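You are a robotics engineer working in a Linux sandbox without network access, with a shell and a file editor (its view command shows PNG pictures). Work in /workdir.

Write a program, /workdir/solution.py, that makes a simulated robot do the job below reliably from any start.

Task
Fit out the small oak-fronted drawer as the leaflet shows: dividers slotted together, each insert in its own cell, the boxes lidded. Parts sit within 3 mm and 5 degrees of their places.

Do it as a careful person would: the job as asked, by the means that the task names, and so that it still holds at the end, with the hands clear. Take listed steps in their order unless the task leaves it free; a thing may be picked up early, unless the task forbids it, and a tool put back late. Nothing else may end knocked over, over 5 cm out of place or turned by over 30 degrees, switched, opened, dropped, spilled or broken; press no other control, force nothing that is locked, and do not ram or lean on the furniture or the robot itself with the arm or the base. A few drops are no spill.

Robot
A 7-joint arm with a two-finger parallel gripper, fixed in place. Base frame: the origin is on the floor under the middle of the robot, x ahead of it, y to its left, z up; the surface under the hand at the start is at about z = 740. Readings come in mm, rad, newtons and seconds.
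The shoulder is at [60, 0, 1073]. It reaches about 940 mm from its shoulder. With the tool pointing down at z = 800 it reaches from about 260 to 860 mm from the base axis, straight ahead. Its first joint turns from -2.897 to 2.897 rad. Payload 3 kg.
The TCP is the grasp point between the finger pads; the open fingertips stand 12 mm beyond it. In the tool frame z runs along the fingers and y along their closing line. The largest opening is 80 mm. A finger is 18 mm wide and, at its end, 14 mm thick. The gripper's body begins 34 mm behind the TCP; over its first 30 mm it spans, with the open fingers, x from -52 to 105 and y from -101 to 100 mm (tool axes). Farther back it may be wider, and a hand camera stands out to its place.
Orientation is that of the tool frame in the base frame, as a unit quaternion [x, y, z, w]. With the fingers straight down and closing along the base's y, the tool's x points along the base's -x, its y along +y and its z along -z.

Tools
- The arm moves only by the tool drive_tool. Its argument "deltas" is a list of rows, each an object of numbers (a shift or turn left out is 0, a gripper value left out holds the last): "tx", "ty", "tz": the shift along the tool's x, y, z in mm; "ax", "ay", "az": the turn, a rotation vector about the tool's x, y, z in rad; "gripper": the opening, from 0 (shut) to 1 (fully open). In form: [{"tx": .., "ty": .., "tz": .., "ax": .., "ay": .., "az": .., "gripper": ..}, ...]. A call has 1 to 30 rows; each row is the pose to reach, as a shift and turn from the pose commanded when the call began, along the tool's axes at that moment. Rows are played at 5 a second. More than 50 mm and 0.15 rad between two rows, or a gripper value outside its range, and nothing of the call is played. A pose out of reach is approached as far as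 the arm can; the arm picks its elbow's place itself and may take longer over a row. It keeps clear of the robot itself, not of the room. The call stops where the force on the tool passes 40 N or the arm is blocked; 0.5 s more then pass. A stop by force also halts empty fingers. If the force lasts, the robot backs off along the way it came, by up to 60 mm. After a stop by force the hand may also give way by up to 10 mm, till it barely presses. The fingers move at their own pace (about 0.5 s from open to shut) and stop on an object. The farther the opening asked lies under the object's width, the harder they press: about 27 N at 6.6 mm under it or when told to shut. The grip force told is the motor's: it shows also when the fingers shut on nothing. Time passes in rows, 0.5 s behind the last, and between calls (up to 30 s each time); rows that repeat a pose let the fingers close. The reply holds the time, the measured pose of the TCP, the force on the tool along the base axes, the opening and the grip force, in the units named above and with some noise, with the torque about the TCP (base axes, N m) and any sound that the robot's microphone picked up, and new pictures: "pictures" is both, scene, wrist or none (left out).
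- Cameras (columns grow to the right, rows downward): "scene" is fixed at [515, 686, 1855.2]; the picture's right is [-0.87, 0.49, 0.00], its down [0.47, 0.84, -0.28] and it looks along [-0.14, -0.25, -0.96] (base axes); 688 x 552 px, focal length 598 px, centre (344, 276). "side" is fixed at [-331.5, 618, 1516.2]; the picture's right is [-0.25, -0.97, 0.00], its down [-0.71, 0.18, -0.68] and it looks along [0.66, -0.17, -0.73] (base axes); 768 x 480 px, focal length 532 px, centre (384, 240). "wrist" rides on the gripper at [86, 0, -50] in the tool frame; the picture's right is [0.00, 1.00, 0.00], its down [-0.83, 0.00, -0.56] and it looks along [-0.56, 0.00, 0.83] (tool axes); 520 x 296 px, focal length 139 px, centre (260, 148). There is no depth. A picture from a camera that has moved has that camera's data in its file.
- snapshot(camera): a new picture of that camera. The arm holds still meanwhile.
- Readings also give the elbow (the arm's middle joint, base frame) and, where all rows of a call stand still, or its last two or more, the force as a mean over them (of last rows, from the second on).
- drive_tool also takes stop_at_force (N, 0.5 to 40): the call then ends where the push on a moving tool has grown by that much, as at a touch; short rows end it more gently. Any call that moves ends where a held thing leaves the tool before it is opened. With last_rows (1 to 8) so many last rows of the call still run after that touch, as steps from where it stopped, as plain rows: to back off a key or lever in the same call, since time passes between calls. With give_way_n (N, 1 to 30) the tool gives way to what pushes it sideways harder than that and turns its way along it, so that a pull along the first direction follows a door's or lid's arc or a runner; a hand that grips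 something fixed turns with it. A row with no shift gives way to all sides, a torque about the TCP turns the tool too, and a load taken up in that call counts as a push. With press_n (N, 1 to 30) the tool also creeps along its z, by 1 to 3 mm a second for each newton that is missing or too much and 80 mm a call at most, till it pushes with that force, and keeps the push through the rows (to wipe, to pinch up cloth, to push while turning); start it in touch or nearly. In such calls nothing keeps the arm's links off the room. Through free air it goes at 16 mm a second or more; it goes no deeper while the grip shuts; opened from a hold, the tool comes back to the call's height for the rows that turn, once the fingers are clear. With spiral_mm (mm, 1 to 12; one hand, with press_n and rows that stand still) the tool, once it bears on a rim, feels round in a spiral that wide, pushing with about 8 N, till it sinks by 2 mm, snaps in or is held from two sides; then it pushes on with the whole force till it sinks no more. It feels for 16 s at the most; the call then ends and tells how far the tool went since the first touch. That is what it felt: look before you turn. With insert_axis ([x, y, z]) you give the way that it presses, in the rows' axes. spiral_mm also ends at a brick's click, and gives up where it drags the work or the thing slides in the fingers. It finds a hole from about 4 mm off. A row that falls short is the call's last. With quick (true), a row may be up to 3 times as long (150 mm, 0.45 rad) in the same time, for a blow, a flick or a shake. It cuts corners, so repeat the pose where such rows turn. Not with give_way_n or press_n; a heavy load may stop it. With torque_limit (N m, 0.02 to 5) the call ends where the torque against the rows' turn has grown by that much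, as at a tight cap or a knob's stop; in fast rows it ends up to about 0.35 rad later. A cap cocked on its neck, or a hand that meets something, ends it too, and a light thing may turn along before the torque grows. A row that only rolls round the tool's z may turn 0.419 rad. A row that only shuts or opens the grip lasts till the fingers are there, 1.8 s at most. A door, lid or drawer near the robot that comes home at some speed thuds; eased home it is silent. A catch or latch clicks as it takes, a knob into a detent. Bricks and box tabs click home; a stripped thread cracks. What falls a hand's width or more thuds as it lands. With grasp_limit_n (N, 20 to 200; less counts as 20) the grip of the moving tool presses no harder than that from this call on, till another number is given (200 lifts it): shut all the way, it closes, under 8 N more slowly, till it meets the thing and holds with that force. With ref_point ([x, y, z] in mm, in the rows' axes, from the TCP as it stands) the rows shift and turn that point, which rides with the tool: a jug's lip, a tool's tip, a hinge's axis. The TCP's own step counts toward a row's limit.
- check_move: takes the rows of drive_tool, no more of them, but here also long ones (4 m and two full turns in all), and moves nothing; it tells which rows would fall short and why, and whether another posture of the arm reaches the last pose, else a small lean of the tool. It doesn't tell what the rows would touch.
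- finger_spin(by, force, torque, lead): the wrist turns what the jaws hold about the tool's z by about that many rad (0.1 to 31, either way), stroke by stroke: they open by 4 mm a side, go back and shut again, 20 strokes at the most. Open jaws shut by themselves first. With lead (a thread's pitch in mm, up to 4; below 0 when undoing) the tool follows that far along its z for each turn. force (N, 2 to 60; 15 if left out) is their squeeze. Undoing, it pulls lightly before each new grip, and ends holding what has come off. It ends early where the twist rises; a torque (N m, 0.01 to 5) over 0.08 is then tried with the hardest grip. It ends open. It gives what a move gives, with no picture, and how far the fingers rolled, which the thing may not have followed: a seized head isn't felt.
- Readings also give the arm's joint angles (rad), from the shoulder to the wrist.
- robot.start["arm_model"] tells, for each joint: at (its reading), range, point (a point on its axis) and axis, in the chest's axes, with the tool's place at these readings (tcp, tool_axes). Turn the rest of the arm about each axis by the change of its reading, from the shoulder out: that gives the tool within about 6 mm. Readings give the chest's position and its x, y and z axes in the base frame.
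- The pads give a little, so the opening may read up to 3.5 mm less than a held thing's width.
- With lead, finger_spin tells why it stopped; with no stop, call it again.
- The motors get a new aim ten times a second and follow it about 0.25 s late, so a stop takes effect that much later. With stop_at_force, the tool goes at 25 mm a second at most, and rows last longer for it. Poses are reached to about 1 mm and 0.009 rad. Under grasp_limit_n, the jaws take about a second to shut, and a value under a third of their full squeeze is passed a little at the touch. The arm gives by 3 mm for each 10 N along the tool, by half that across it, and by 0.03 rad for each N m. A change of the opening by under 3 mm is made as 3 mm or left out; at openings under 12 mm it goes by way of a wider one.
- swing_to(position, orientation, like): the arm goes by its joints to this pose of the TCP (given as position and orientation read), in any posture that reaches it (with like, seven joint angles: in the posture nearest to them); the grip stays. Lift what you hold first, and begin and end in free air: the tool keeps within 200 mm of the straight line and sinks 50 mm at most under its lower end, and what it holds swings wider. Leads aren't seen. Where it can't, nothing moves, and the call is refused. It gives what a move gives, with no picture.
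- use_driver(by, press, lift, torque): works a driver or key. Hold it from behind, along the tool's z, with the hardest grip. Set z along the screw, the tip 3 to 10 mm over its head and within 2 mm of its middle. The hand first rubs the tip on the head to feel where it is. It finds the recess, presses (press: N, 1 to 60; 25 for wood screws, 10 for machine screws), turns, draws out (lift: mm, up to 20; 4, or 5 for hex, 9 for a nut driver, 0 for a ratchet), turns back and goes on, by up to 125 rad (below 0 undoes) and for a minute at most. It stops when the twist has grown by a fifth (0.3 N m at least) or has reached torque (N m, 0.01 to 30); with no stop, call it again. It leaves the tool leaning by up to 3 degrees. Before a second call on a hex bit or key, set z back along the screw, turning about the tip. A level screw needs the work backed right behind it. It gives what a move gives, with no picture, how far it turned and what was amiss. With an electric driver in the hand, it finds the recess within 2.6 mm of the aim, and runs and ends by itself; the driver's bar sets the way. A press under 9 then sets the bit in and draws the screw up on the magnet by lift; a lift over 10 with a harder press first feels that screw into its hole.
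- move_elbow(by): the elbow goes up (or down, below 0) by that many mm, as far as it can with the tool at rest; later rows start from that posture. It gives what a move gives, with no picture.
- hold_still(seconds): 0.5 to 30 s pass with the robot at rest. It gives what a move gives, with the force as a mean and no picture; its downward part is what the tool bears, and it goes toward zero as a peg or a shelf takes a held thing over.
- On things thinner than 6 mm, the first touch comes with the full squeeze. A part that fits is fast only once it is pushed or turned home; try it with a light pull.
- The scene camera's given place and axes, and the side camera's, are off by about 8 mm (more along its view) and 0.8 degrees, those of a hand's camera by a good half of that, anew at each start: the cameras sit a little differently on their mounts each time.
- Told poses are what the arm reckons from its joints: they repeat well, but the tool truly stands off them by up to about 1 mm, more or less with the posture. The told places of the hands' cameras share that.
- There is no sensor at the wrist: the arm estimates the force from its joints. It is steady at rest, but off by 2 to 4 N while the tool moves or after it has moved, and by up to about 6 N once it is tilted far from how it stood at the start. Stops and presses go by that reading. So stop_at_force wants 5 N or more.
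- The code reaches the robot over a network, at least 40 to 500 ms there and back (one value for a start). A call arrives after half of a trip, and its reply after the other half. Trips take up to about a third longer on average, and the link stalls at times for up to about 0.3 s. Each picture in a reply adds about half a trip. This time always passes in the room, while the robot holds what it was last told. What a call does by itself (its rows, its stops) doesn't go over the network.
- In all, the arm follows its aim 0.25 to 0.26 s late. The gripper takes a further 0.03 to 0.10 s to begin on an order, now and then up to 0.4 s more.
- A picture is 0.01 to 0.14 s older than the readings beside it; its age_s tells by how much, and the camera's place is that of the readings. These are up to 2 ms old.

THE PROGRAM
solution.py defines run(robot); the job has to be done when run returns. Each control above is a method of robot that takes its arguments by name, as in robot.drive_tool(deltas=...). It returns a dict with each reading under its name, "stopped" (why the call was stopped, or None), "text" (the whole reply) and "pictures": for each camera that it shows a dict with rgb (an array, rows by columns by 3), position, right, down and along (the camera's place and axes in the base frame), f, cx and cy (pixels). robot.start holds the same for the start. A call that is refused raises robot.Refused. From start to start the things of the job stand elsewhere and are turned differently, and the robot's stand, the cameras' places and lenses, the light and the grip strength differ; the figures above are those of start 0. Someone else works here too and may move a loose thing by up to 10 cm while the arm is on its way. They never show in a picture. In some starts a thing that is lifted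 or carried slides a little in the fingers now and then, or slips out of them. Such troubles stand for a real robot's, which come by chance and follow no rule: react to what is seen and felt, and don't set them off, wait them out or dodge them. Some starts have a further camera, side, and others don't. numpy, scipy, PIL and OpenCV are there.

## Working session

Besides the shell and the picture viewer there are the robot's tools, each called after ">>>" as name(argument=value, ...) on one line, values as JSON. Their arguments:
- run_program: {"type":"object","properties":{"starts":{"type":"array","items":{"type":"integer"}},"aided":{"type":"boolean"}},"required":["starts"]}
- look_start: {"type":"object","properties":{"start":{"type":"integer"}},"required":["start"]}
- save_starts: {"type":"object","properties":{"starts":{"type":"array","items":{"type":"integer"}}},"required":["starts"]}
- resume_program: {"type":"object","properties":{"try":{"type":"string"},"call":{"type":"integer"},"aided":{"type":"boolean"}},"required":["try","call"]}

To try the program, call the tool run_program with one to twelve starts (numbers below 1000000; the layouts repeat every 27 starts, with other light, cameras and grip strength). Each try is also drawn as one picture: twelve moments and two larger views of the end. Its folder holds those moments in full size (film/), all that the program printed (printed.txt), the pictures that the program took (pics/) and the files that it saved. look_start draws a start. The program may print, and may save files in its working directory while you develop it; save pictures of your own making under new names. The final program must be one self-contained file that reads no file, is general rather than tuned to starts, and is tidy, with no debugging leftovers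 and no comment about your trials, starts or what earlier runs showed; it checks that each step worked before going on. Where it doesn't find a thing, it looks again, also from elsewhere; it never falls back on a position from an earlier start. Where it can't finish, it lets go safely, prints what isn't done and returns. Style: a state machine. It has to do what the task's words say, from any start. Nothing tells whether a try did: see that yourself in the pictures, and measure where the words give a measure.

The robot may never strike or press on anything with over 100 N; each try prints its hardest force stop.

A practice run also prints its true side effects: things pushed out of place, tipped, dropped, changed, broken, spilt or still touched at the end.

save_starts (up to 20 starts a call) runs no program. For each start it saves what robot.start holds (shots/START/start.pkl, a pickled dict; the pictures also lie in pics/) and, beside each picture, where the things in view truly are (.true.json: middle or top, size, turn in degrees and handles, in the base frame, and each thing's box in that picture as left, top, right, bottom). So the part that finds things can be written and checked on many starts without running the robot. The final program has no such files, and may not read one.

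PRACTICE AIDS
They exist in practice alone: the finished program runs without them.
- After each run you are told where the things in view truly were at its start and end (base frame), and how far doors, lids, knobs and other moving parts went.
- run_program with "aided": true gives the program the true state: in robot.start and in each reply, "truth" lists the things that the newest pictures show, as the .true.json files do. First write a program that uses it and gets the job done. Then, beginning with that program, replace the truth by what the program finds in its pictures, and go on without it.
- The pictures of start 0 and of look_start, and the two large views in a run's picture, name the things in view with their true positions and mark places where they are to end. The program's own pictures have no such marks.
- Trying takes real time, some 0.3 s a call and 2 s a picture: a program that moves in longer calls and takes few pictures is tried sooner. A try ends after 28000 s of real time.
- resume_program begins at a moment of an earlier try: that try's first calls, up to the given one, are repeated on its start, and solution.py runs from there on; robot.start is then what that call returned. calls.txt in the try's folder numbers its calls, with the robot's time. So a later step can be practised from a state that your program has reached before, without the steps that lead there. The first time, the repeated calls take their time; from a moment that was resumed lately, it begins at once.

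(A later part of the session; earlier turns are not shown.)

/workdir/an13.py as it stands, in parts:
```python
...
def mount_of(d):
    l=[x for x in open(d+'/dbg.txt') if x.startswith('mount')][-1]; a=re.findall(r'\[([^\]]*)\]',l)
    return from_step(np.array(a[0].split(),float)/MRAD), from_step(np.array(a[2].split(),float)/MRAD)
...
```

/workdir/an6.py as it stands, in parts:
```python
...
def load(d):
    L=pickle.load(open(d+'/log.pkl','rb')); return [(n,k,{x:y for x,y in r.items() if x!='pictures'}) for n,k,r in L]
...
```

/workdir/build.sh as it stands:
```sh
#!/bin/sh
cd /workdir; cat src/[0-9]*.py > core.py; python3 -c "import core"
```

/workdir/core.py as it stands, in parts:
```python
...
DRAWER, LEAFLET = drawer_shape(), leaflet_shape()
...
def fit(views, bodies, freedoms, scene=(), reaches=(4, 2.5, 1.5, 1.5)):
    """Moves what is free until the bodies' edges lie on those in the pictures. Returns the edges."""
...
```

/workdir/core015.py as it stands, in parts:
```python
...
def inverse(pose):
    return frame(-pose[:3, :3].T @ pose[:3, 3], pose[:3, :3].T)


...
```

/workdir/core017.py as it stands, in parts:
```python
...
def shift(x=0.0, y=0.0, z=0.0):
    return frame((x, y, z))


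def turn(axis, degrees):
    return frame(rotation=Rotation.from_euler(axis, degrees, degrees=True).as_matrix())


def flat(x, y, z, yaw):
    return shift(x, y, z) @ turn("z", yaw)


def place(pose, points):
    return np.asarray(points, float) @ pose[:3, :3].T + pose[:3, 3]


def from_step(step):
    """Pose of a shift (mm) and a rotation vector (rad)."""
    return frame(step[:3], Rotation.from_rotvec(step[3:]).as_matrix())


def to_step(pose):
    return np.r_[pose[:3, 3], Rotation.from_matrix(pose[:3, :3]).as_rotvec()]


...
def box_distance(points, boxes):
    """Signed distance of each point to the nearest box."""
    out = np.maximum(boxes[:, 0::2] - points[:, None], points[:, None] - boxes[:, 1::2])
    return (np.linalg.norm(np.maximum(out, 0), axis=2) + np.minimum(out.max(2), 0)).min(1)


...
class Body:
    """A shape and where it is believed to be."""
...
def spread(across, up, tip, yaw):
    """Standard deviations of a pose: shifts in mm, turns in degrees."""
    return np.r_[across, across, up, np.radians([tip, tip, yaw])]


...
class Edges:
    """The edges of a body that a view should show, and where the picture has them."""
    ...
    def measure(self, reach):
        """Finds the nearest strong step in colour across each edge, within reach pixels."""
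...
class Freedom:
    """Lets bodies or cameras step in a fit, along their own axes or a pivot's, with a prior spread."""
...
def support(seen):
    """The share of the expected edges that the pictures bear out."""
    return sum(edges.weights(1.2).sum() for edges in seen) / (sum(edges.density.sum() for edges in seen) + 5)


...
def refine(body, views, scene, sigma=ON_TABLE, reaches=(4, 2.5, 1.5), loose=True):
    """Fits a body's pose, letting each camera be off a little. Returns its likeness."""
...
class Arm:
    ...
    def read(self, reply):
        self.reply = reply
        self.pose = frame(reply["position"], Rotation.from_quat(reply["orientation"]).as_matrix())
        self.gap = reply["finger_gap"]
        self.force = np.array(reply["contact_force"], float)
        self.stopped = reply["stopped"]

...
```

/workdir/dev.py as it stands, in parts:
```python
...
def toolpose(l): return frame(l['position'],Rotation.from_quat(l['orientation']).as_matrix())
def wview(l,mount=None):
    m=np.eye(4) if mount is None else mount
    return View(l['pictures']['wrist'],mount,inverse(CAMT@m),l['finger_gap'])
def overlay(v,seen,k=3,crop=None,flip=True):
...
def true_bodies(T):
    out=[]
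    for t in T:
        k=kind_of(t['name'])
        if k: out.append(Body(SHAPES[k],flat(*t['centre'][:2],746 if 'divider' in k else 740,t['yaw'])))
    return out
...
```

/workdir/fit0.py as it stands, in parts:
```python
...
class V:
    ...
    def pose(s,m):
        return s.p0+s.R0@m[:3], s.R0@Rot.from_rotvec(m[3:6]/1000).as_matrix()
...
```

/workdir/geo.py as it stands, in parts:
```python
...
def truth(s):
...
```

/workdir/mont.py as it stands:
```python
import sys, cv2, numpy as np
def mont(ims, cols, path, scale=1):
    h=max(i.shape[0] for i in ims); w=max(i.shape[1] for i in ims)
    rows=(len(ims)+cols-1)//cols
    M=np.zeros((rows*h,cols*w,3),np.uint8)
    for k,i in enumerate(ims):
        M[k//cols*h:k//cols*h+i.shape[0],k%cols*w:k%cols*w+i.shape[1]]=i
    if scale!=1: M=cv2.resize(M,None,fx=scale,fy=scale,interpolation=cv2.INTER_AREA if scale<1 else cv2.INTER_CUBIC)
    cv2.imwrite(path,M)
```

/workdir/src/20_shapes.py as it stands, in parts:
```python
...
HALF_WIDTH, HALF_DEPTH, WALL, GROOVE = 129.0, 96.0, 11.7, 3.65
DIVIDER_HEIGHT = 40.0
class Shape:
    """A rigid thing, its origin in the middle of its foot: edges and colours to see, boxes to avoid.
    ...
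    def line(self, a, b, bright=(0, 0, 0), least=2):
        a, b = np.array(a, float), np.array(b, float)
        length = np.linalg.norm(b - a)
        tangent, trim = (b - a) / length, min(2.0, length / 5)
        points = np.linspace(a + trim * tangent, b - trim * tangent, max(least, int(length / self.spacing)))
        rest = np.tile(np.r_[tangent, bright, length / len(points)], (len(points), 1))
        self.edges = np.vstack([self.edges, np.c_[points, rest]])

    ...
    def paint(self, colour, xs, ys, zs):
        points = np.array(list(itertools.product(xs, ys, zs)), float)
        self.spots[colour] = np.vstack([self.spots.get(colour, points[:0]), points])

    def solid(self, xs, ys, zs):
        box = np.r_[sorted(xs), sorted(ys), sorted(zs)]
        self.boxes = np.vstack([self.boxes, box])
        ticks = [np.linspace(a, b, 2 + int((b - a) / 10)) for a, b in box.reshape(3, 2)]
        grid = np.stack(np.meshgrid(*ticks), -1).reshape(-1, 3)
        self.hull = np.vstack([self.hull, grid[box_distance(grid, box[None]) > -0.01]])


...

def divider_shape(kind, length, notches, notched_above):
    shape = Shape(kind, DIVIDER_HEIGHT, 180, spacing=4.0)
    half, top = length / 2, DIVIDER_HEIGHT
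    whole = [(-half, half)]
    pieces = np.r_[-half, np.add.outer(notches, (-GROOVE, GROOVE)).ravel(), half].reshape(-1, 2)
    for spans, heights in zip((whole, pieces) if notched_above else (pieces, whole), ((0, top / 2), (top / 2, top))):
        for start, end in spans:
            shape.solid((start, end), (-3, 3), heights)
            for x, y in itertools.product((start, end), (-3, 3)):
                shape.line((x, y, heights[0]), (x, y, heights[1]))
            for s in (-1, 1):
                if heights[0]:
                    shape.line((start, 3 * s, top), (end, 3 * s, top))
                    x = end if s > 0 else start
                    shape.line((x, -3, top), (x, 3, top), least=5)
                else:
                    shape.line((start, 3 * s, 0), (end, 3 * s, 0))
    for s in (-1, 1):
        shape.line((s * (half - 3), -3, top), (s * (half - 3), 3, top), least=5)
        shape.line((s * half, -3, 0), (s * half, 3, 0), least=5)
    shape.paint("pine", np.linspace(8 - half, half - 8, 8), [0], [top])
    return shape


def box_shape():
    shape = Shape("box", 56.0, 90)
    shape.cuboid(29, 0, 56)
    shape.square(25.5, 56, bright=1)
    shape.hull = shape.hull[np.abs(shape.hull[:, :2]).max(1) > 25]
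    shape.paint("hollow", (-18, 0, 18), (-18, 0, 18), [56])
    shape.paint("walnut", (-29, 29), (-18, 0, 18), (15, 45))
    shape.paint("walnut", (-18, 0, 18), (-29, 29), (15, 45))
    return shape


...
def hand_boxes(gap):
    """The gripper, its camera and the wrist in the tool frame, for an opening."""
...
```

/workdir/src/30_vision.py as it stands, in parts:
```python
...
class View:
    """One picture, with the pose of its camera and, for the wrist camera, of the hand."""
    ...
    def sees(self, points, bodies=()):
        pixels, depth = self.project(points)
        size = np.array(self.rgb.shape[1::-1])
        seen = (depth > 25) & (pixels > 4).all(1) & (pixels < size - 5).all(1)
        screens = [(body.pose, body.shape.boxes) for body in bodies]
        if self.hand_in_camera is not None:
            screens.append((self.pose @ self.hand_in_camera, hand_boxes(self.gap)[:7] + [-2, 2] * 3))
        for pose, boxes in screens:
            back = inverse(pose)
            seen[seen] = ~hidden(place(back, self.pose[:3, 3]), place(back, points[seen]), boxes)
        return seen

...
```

View /workdir/v/a.png

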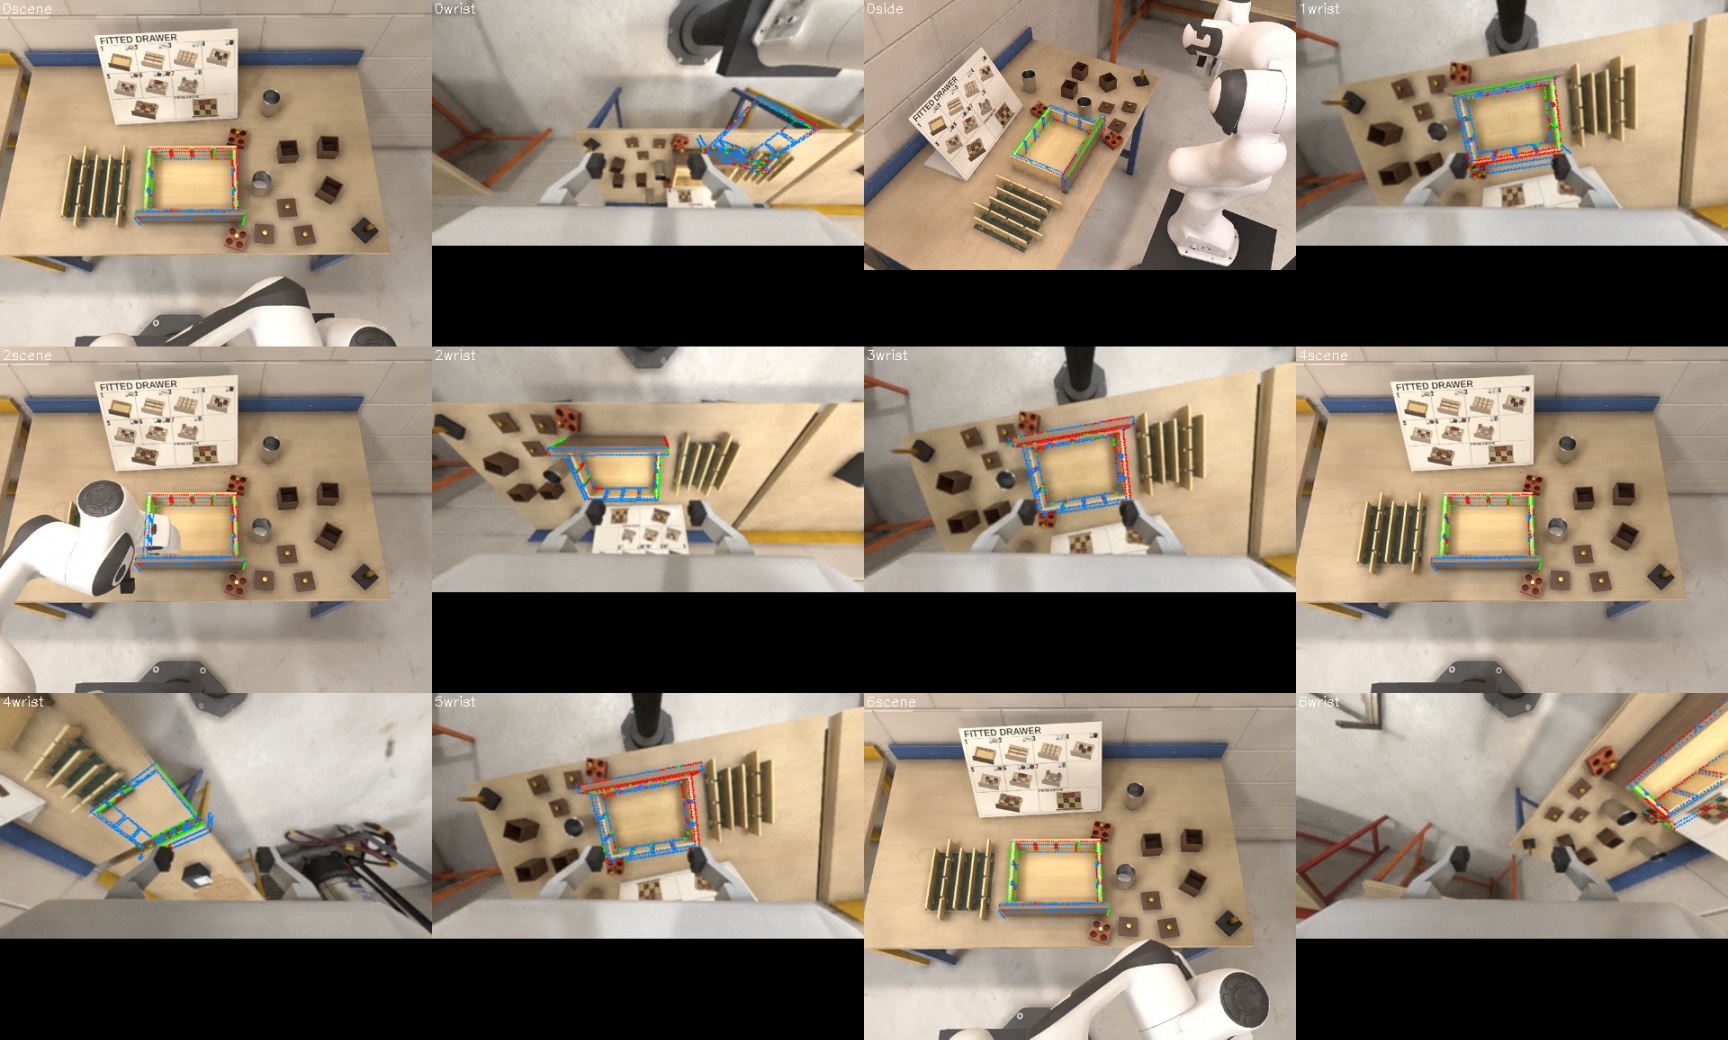

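```bash
cd /workdir && cat > t21.py <<'E'
from dev import *
L=pickle.load(open('runs/017_start37/log.pkl','rb'))
vs=[wview(L[i][2]) for i in (1,2,3,5,7,9,10)]
print([v.focal for v in vs],[L[i][2]['pictures']['wrist'].get('age_s') for i in (1,2,3,5,7,9,10)])
print([(L[i][2]['t'],len(L[i][1]['deltas'])) for i in (1,2,3,5,7,9,10)])
D=Body(DRAWER,flat(612,-99,740,-90))
for v in vs:
    t=v.pose; f=Freedom([v],spread(5,5,1,1)); seen=fit([v],[D],[f],reaches=(8,6,4,2.5,1.5,1.5)); print(support(seen),f.step*f.sigma*[1,1,1,1e3,1e3,1e3])
ims=[overlay(v,[Edges(v,D,[]).measure(1.5)],k=3,crop=330) for v in vs[:3]]
mont(ims,3,'v/a.png',.8)
E
rm -f v/a.png; python3 t21.py; grep -h ^mount runs/01[457]*/dbg.txt
```

```text
[138.6, 138.6, 138.6, 138.6, 138.6, 138.6, 138.6] [0.076, 0.09, 0.097, 0.073, 0.076, 0.091, 0.086]
[(8.4, 17), (11.3, 8), (16.8, 8), (30.1, 19), (41.6, 15), (59.5, 26), (62.0, 9)]
0.5427366839677717 [  2.61   6.55 -12.76   5.41  -1.01  -5.86]
0.6992462699655227 [  4.85   5.39 -11.1    3.29  -8.17  -5.67]
0.5324060161924534 [  3.12   7.1  -13.18   7.15  -2.87  -6.23]
0.5385027557108174 [  2.8    7.05 -13.08   6.99  -2.15  -7.02]
0.5227470558351075 [  2.72   6.66 -13.02   5.78  -2.01  -6.91]
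0.5769127119511926 [  2.69   6.51 -13.57   4.83  -2.19  -4.99]
0.5962945733363101 [ -0.79   6.3  -13.44   0.17   2.29  -3.72]
mount [-0.85 -1.1   0.56  4.57  3.19  0.67] 0.77 [ 290.25  431.2   740.      0.      0.   -786.21]
mount [-2.3  -2.96 -9.88 -1.5   1.72 -3.32] 0.72 [ 360.15  360.22  740.      0.      0.   -783.88]
mount [  1.38  -1.62   4.05  -4.7    5.87 -10.59] 0.75 [ 360.15  503.52  740.      0.      0.   -769.58]
mount [ 0.29 -1.81  2.01  0.92 -0.23 -2.7 ] 0.64 [ 289.74  502.7   740.      0.      0.   -783.77]
mount [-2.08  2.33 -0.99  6.41  3.42  4.38] 0.74 [ 289.63  502.17  740.      0.      0.   -791.28]
mount [ 4.28 -0.88 -1.42  1.27 -4.24 11.19] 0.78 [ 361.67  360.82  740.      0.      0.   -795.33]
mount [ 0.58 -3.97  0.25  0.43  0.73 -0.34] 0.74 [ 361.38  431.79  740.      0.      0.   -778.96]
mount [-4.19 -3.2   8.33  7.77 -4.43 -5.41] 0.78 [ 290.24  502.74  740.      0.      0.   -775.08]
mount [-2.69  6.88  0.77  7.29 -1.51  8.4 ] 0.72 [ 289.42  501.82  740.      0.      0.   -787.06]
mount [-3.19  0.6   4.23  0.38 10.48 -6.63] 0.65 [ 431.22  502.43  740.      0.      0.   -768.78]
mount [ 0.97  0.81 -4.2   2.98  4.34 -2.76] 0.7 [ 290.61  501.97  740.      0.      0.   -781.66]
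mount 5 [ 0.7   1.73  9.47 -0.73  2.05 -5.29] [0.75, 0.72, 0.76, 0.84, 0.85] [ 361.03  501.89  740.      0.      0.   -786.43]
mount 5 [-0.43 -0.59  4.74 -0.47  2.26 -0.57] [0.76, 0.73, 0.73, 0.81, 0.84] [ 432.21  431.15  740.      0.      0.   -788.62]
mount 5 [  1.89  -1.34  -2.87  -3.94  -1.68 -10.06] [0.72, 0.68, 0.7, 0.78, 0.79] [ 501.65  360.57  740.      0.      0.   -782.94]
mount 5 [ 0.85  3.86  2.47  0.46 -1.17  1.78] [0.76, 0.74, 0.75, 0.82, 0.84] [ 467.32  395.59  740.      0.      0.   -785.52]
mount 5 [ 3.16 -1.43  7.61  2.3  -0.67 -7.09] [0.69, 0.68, 0.68, 0.73, 0.76] [ 536.63  395.46  740.      0.      0.   -783.87]
mount 5 [ 4.35  1.57 -2.53  0.42  3.37 -2.44] [0.82, 0.75, 0.75, 0.82, 0.83] [ 501.89  360.87  740.      0.      0.   -785.8 ]
mount 5 [-1.15 -0.86  5.17  5.14  1.46 -0.54] [0.87, 0.79, 0.79, 0.86, 0.85] [ 502.09  359.93  740.      0.      0.   -785.55]
mount 5 [ 3.    1.39  0.12 -8.18  8.42  5.71] [0.77, 0.77, 0.75, 0.85, 0.84] [ 360.96  501.73  740.      0.      0.   -785.7 ]
mount 5 [ 2.69  0.12 -4.64  2.9   0.12 -2.67] [0.77, 0.75, 0.76, 0.8, 0.82] [ 466.73  395.15  740.      0.      0.   -785.82]
```

View /workdir/v/a.png

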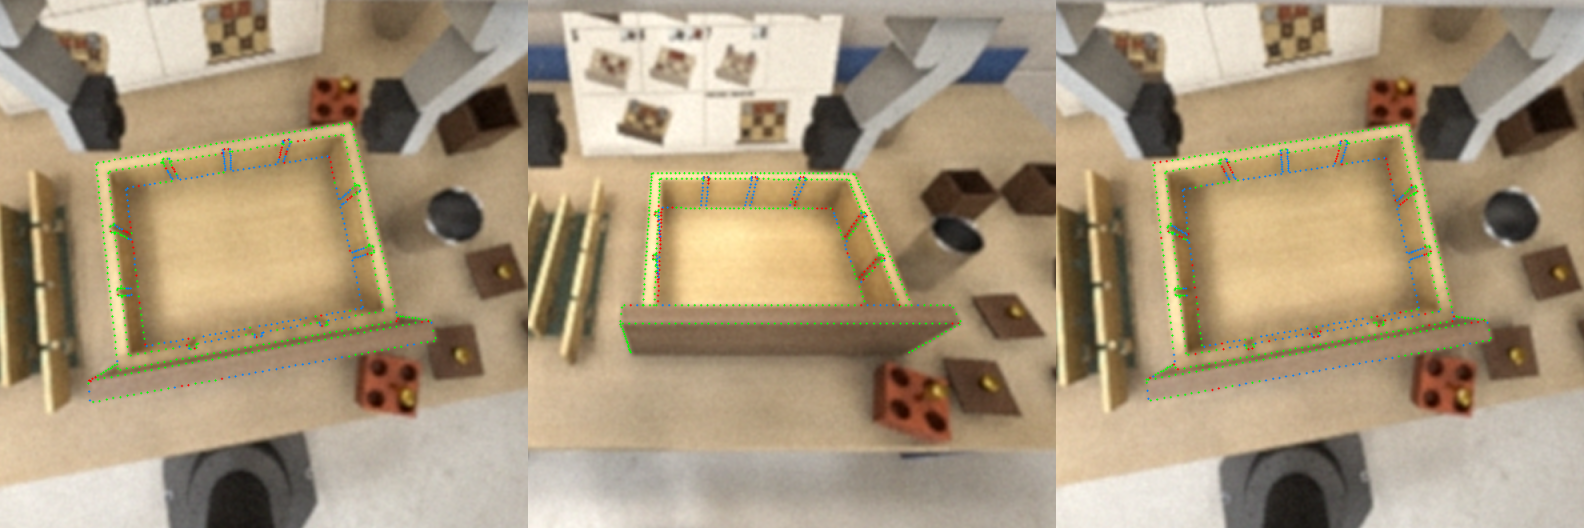

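```bash
cd /workdir && python3 - <<'E'
import re
p='src/20_shapes.py'; s=open(p).read()
a=s.index('def divider_shape'); b=s.index('def box_shape')
s=s[:a]+'''def divider_shape(kind, length, notches, notched_above):
    """A thin board along x, with chamfered corners and notches through half its height."""
    shape = Shape(kind, DIVIDER_HEIGHT, 180, spacing=4.0)
    half, top, chamfer = length / 2, DIVIDER_HEIGHT, 3.0
    notched, plain, root = (top, 0, 19.5) if notched_above else (0, top, 20.5)
    cuts = np.add.outer(notches, (-GROOVE, GROOVE)).ravel()
    outline = [(chamfer - half, notched)]
    for start, end in cuts.reshape(-1, 2):
        outline += [(start, notched), (start, root), (end, root), (end, notched)]
    rise = np.sign(plain - notched) * chamfer
    end = [(half - chamfer, notched), (half, notched + rise), (half, plain - rise), (half - chamfer, plain)]
    outline += end + [(-x, z) for x, z in end[::-1]]
    for (x0, z0), (x1, z1) in zip(outline, outline[1:]):
        shape.line((x0, -3, z0), (x0, 3, z0), least=5)
        for y in (-3, 3):
            shape.line((x0, y, z0), (x1, y, z1))
    for start, end in np.r_[chamfer - half, cuts, half - chamfer].reshape(-1, 2):
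        shape.solid((start, end), (-3, 3), (notched, root))
    shape.solid((chamfer - half, half - chamfer), (-3, 3), (plain, root))
    for s in (-1, 1):
        shape.solid((s * (half - 2 * chamfer), s * half), (-3, 3), (chamfer, top - chamfer))
    shape.paint("pine", np.linspace(8 - half, half - 8, 8), [0], [top])
    return shape


'''+s[b:]
open(p,'w').write(s)
p='src/30_vision.py'; s=open(p).read()
s=s.replace('''            screens.append((self.pose @ self.hand_in_camera, hand_boxes(self.gap)[:7] + [-2, 2] * 3))''','''            margins = np.outer([2] * 6 + [0], [-1, 1] * 3)
            screens.append((self.pose @ self.hand_in_camera, hand_boxes(self.gap)[:7] + margins))''')
open(p,'w').write(s)
E
./build.sh
cat > t22.py <<'E'
from an13 import *
import sys
def episodes(d):
    L=pickle.load(open(d+'/log.pkl','rb')); m,Dp=mount_of(d); s=int(d.split('start')[1]); B=true_bodies(geo.truth(s%27))
    cams=[to_step(inverse(toolpose(l[2]))@View(l[2]['pictures']['wrist']).told) for l in L if 'wrist' in l[2]['pictures'] and 'position' in l[2]]
    cam=from_step(np.mean(cams,0))@m
    def V(i):
        r=L[i][2]; g=r.get('finger_gap') or L[i-1][2]['finger_gap']; return View(r['pictures']['wrist'],m,inverse(cam),g)
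    out=[]; used=set()
    for i,(n,k,r) in enumerate(L):
        if n=='drive_tool' and k['deltas'][0].get('gripper',1)==0:
            T=toolpose(r); b=min(B,key=lambda b:box_distance(place(inverse(b.pose),T[:3,3][None]),b.shape.boxes)[0])
            if box_distance(place(inverse(b.pose),T[:3,3][None]),b.shape.boxes)[0]>(30 if b.kind in('box','cup') else 6) or b in used: continue
            used.add(b); j=max(j for j in range(i) if 'wrist' in L[j][2]['pictures'])
            e=next((e for e in range(i+1,len(L)) if L[e][0]=='drive_tool' and ('gripper' in L[e][1]['deltas'][0] or L[e][2]['finger_gap']<r['finger_gap']-2)),len(L))
            out.append(dict(b=b,rest=[o for o in B if o not in used],look=j,close=i,end=e,pics=[q for q in range(i+1,e) if 'wrist' in L[q][2]['pictures']],T=T))
    return L,V,out,Body(DRAWER,Dp)
if __name__=='__main__':
  for d in sys.argv[1:]:
    L,V,eps,D=episodes('runs/'+d)
    for e in eps:
        b=e['b']
        if 'divider' not in b.kind: continue
        true=b.pose; v=V(e['look']); sc=refine(b,[v],e['rest'],spread(2,.7,0,2),(6,4,2.5,1.5),loose=False)
        held=inverse(v.pose@v.hand_in_camera)@b.pose
        if place(held,(1,0,0))[0]<held[0,3]: held=held@turn('z',180); true=true@turn('z',180); b.pose=b.pose@turn('z',180)
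        print(d,b.kind,'look',round(sc,2),'vs true',to_step(inverse(true)@b.pose)[:3],'held',held[:3,3],'n',len(e['pics']))
        pitch=to_step(held@turn('x',180))[4]; held=shift(held[0,3],0,held[2,3])@from_step(np.r_[0,0,0,0,pitch,0])@turn('x',180)
        for q in e['pics'][:4]:
            v=V(q); hand=v.pose@v.hand_in_camera; pivot=shift(*inverse(held)[:3,3]); res=[]
            for sig in ((0.5,.5,.5,.003,.003,.005),(2,.5,2,.01,.03,.01)):
                b.pose=hand@held; f=Freedom([b],sig,pivot); seen=fit([v],[b],[f],reaches=(3,2,1.5,1.5)); res+=[round(support(seen),2),(f.step*f.sigma*MRAD)[[0,2,4]]]
            print('     ',q,*res)
E
python3 t22.py 017_start27 017_start30 017_start35 017_start42 2>&1 | cut -c1-150
```

```text
017_start27 long divider look 0.6 vs true [-1.3   0.59 -1.24] held [-15.28   0.46  39.3 ] n 3
      20 0.79 [0.06 0.55 3.42] 0.79 [-0.02  0.49  5.27]
      21 0.81 [0.06 0.55 3.11] 0.82 [0.   0.52 4.67]
      24 0.77 [-0.2   0.24 -0.69] 0.76 [-0.03  0.42 -2.61]
017_start27 long divider look 0.57 vs true [-1.15  0.29 -1.25] held [-14.73   0.05  38.74] n 3
      35 0.76 [-0.01  0.17  0.59] 0.77 [-0.11  0.15  3.43]
      36 0.82 [-0.04  0.13  0.87] 0.83 [-0.2   0.06  4.66]
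      41 0.78 [0.   0.18 0.4 ] 0.78 [-0.08  0.17  2.99]
017_start27 short divider look 0.6 vs true [-1.34 -0.14 -0.77] held [-51.24   0.79  37.09] n 24
      52 0.68 [-0.19  0.36 -0.83] 0.68 [ 0.09  0.61 -3.32]
      53 0.69 [-0.18  0.39 -1.1 ] 0.7 [ 0.09  0.4  -8.7 ]
      54 0.65 [-0.13  0.47 -1.1 ] 0.66 [ 0.2   0.86 -3.25]
      59 0.7 [-0.49  0.3  -2.12] 0.7 [-0.1   0.64 -5.67]
017_start27 short divider look 0.6 vs true [-1.6  -0.04 -1.05] held [-50.4    0.16  37.87] n 4
      119 0.7 [-0.19  0.68 -0.01] 0.71 [ 0.49  1.39 -3.15]
      120 0.69 [-0.21  0.61 -0.44] 0.68 [ 0.5   1.36 -3.81]
      121 0.67 [-0.24  0.61  0.5 ] 0.68 [ 0.33  1.23 -1.97]
      126 0.7 [-0.25  0.63  0.41] 0.71 [ 0.24  1.16 -1.55]
017_start27 short divider look 0.31 vs true [-1.36  0.51 -0.83] held [-51.44   0.42  37.77] n 4
      137 0.67 [-0.19  0.3  -0.58] 0.7 [-0.01  0.79  4.82]
      138 0.66 [-0.14  0.44  0.62] 0.68 [0.06 0.72 1.26]
      139 0.68 [-0.04  0.47 -0.15] 0.7 [ 0.47  1.02 -2.24]
      142 0.7 [-0.14  0.41  1.02] 0.71 [-0.04  0.57  1.64]
017_start30 long divider look 0.5 vs true [-1.48  0.26 -0.95] held [-14.12   0.93  39.13] n 3
      18 0.73 [-0.09  0.33  2.61] 0.75 [-0.26  0.21  5.72]
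      19 0.78 [-0.09  0.3   1.95] 0.78 [-0.3   0.16  5.82]
      21 0.73 [-0.04  0.36  1.92] 0.74 [-0.38  0.15  9.18]
017_start30 long divider look 0.56 vs true [-0.68  0.91 -0.99] held [-13.62  -0.36  37.11] n 3
      33 0.77 [ 0.18 -0.66  0.86] 0.78 [-0.19 -1.06  4.45]
      34 0.79 [ 0.16 -0.67  1.09] 0.8 [-0.24 -1.11  4.93]
      44 0.81 [ 0.23 -0.61  0.8 ] 0.81 [-0.24 -1.1   4.88]
017_start30 short divider look 0.52 vs true [-2.5   0.63 -0.89] held [-51.09   0.46  36.23] n 45
      56 0.53 [ 0.04 -0.35  0.75] 0.53 [-0.51 -1.3  -2.4 ]
      57 0.73 [-0.04 -0.43  1.23] 0.73 [-0.59 -1.28  0.35]
      61 0.59 [ 0.01 -0.34  0.18] 0.61 [-0.72 -1.37 -1.56]
      62 0.67 [ 0.   -0.35  0.47] 0.65 [-0.56 -1.37 -3.86]
017_start30 short divider look 0.5 vs true [-1.95  0.81 -0.89] held [-49.85   0.45  37.56] n 44
      198 0.7 [-0.1   0.35 -1.91] 0.69 [ -0.01   0.07 -12.28]
      199 0.72 [-0.08  0.35 -1.94] 0.72 [ -0.02   0.02 -12.18]
      200 0.67 [ 0.04  0.29 -1.54] 0.68 [  0.09   0.3  -12.06]
      209 0.7 [-0.36  0.41 -1.19] 0.71 [-0.17  0.58 -3.51]
017_start30 short divider look 0.37 vs true [-1.66  0.52 -0.98] held [-50.48  -0.46  37.31] n 24
      347 0.7 [ 0.04  0.3  -1.4 ] 0.71 [ 0.13  0.25 -5.96]
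      348 0.68 [ 0.01  0.3  -1.44] 0.7 [ 0.08  0.19 -6.36]
      349 0.7 [ 0.06  0.31 -1.41] 0.7 [ 0.24  0.4  -5.35]
      353 0.68 [-0.06  0.28 -0.7 ] 0.66 [ 0.51  0.71 -5.78]
017_start35 long divider look 0.49 vs true [ 0.77 -0.55 -0.67] held [-13.68  -0.06  38.88] n 3
      18 0.76 [-0.01  0.08  1.13] 0.77 [-0.25 -0.16  4.26]
      19 0.78 [-0.05  0.1   1.01] 0.77 [-0.39 -0.26  5.09]
      26 0.7 [-0.05  0.07  1.41] 0.7 [-0.42 -0.34  6.2 ]
017_start35 long divider look 0.51 vs true [ 0.76 -0.73 -1.06] held [-14.    -0.05  39.17] n 3
      37 0.77 [-0.05  0.25  1.61] 0.77 [-0.19  0.11  4.44]
      38 0.77 [-0.1   0.28  1.48] 0.78 [-0.26  0.12  4.34]
      41 0.74 [-0.08  0.31  1.65] 0.75 [-0.32  0.11  5.04]
017_start35 short divider look 0.5 vs true [-0.54 -0.27 -0.61] held [-52.12  -0.45  37.72] n 50
      52 0.53 [-0.02 -0.09  0.29] 0.56 [-0.62 -0.13 19.72]
      53 0.59 [-0.05 -0.16  0.13] 0.66 [-1.28 -0.69 22.71]
      63 0.51 [-0.08 -0.13 -0.06] 0.53 [-0.61 -1.02 -4.69]
      64 0.63 [-0.05 -0.22  0.13] 0.64 [-0.75 -1.46 -6.69]
017_start35 short divider look 0.41 vs true [-0.98 -0.9  -0.73] held [-51.09  -0.08  37.39] n 49
      531 0.51 [-0.06 -0.13  0.15] 0.5 [-0.8  -0.8   7.19]
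      532 0.63 [-0.04 -0.08 -0.27] 0.65 [-0.52 -1.05 -7.59]
      537 0.58 [-0.13 -0.17 -0.01] 0.59 [-0.85 -1.21 -2.06]
      538 0.62 [-0.03 -0.1   0.38] 0.61 [-0.17 -0.3   1.86]
017_start35 short divider look 0.53 vs true [-1.06 -0.53 -0.71] held [-51.59  -0.28  37.9 ] n 49
      679 0.53 [-0.01 -0.2   0.35] 0.55 [-0.91 -0.93 11.19]
      680 0.57 [ 0.02 -0.12 -0.05] 0.6 [ -0.2   -1.31 -19.32]
      683 0.53 [-0.04 -0.25  0.18] 0.55 [-1.   -1.41  2.93]
      684 0.6 [ 0.01 -0.24  0.33] 0.62 [-0.52 -1.15 -3.48]
017_start42 long divider look 0.45 vs true [ 1.14 -0.37 -0.48] held [-14.26   0.16  38.66] n 3
      18 0.79 [0.21 0.15 2.06] 0.79 [0.2  0.13 3.21]
      19 0.76 [0.12 0.12 1.42] 0.76 [0.05 0.02 3.19]
      33 0.72 [ 0.    0.22 -1.61] 0.72 [ 0.46  0.7  -5.72]
017_start42 long divider look 0.54 vs true [ 0.89 -0.13 -0.81] held [-14.66   0.41  38.63] n 28
      44 0.74 [0.06 0.39 0.06] 0.74 [ 0.38  0.7  -2.39]
      45 0.77 [0.08 0.43 0.02] 0.76 [ 0.58  0.92 -4.15]
      57 0.78 [-0.22  0.37 -0.7 ] 0.78 [ 0.   0.6 -2.8]
      58 0.8 [-0.1   0.44 -0.56] 0.8 [ 0.15  0.7  -2.65]
017_start42 short divider look 0.47 vs true [-0.34  0.16 -0.49] held [-52.61  -0.75  37.33] n 49
      150 0.48 [ 0.28 -0.17 -0.55] 0.55 [ -0.46  -1.18 -46.26]
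      151 0.43 [-0.06 -0.05 -0.72] 0.6 [ -1.41  -1.15 -56.52]
      156 0.36 [ 0.04 -0.37 -2.28] 0.43 [-0.55 -0.02 -9.34]
      157 0.39 [ 0.09  0.05 -0.34] 0.49 [ -1.06   0.07 -42.26]
017_start42 short divider look 0.51 vs true [-0.27  0.03 -0.59] held [-51.36   1.02  38.07] n 3
      319 0.53 [0.09 0.09 0.53] 0.54 [0.15 0.2  1.16]
      320 0.66 [0.03 0.16 1.66] 0.67 [0.03 0.2  2.82]
      324 0.44 [-0.26 -0.13 -0.18] 0.45 [-0.87 -1.09 -5.28]
017_start42 short divider look 0.31 vs true [ 0.74 -0.08 -0.49] held [-51.4   -0.42  37.31] n 14
      335 0.66 [-0.05  0.31 -0.27] 0.65 [ 0.67  0.94 -3.55]
      336 0.65 [ 0.03  0.34 -0.27] 0.65 [ 0.57  0.88 -2.9 ]
      337 0.66 [-0.1   0.33 -0.31] 0.67 [ 0.47  0.86 -3.01]
      345 0.56 [0.07 0.05 0.91] 0.64 [ 1.66  0.3  51.47]
```

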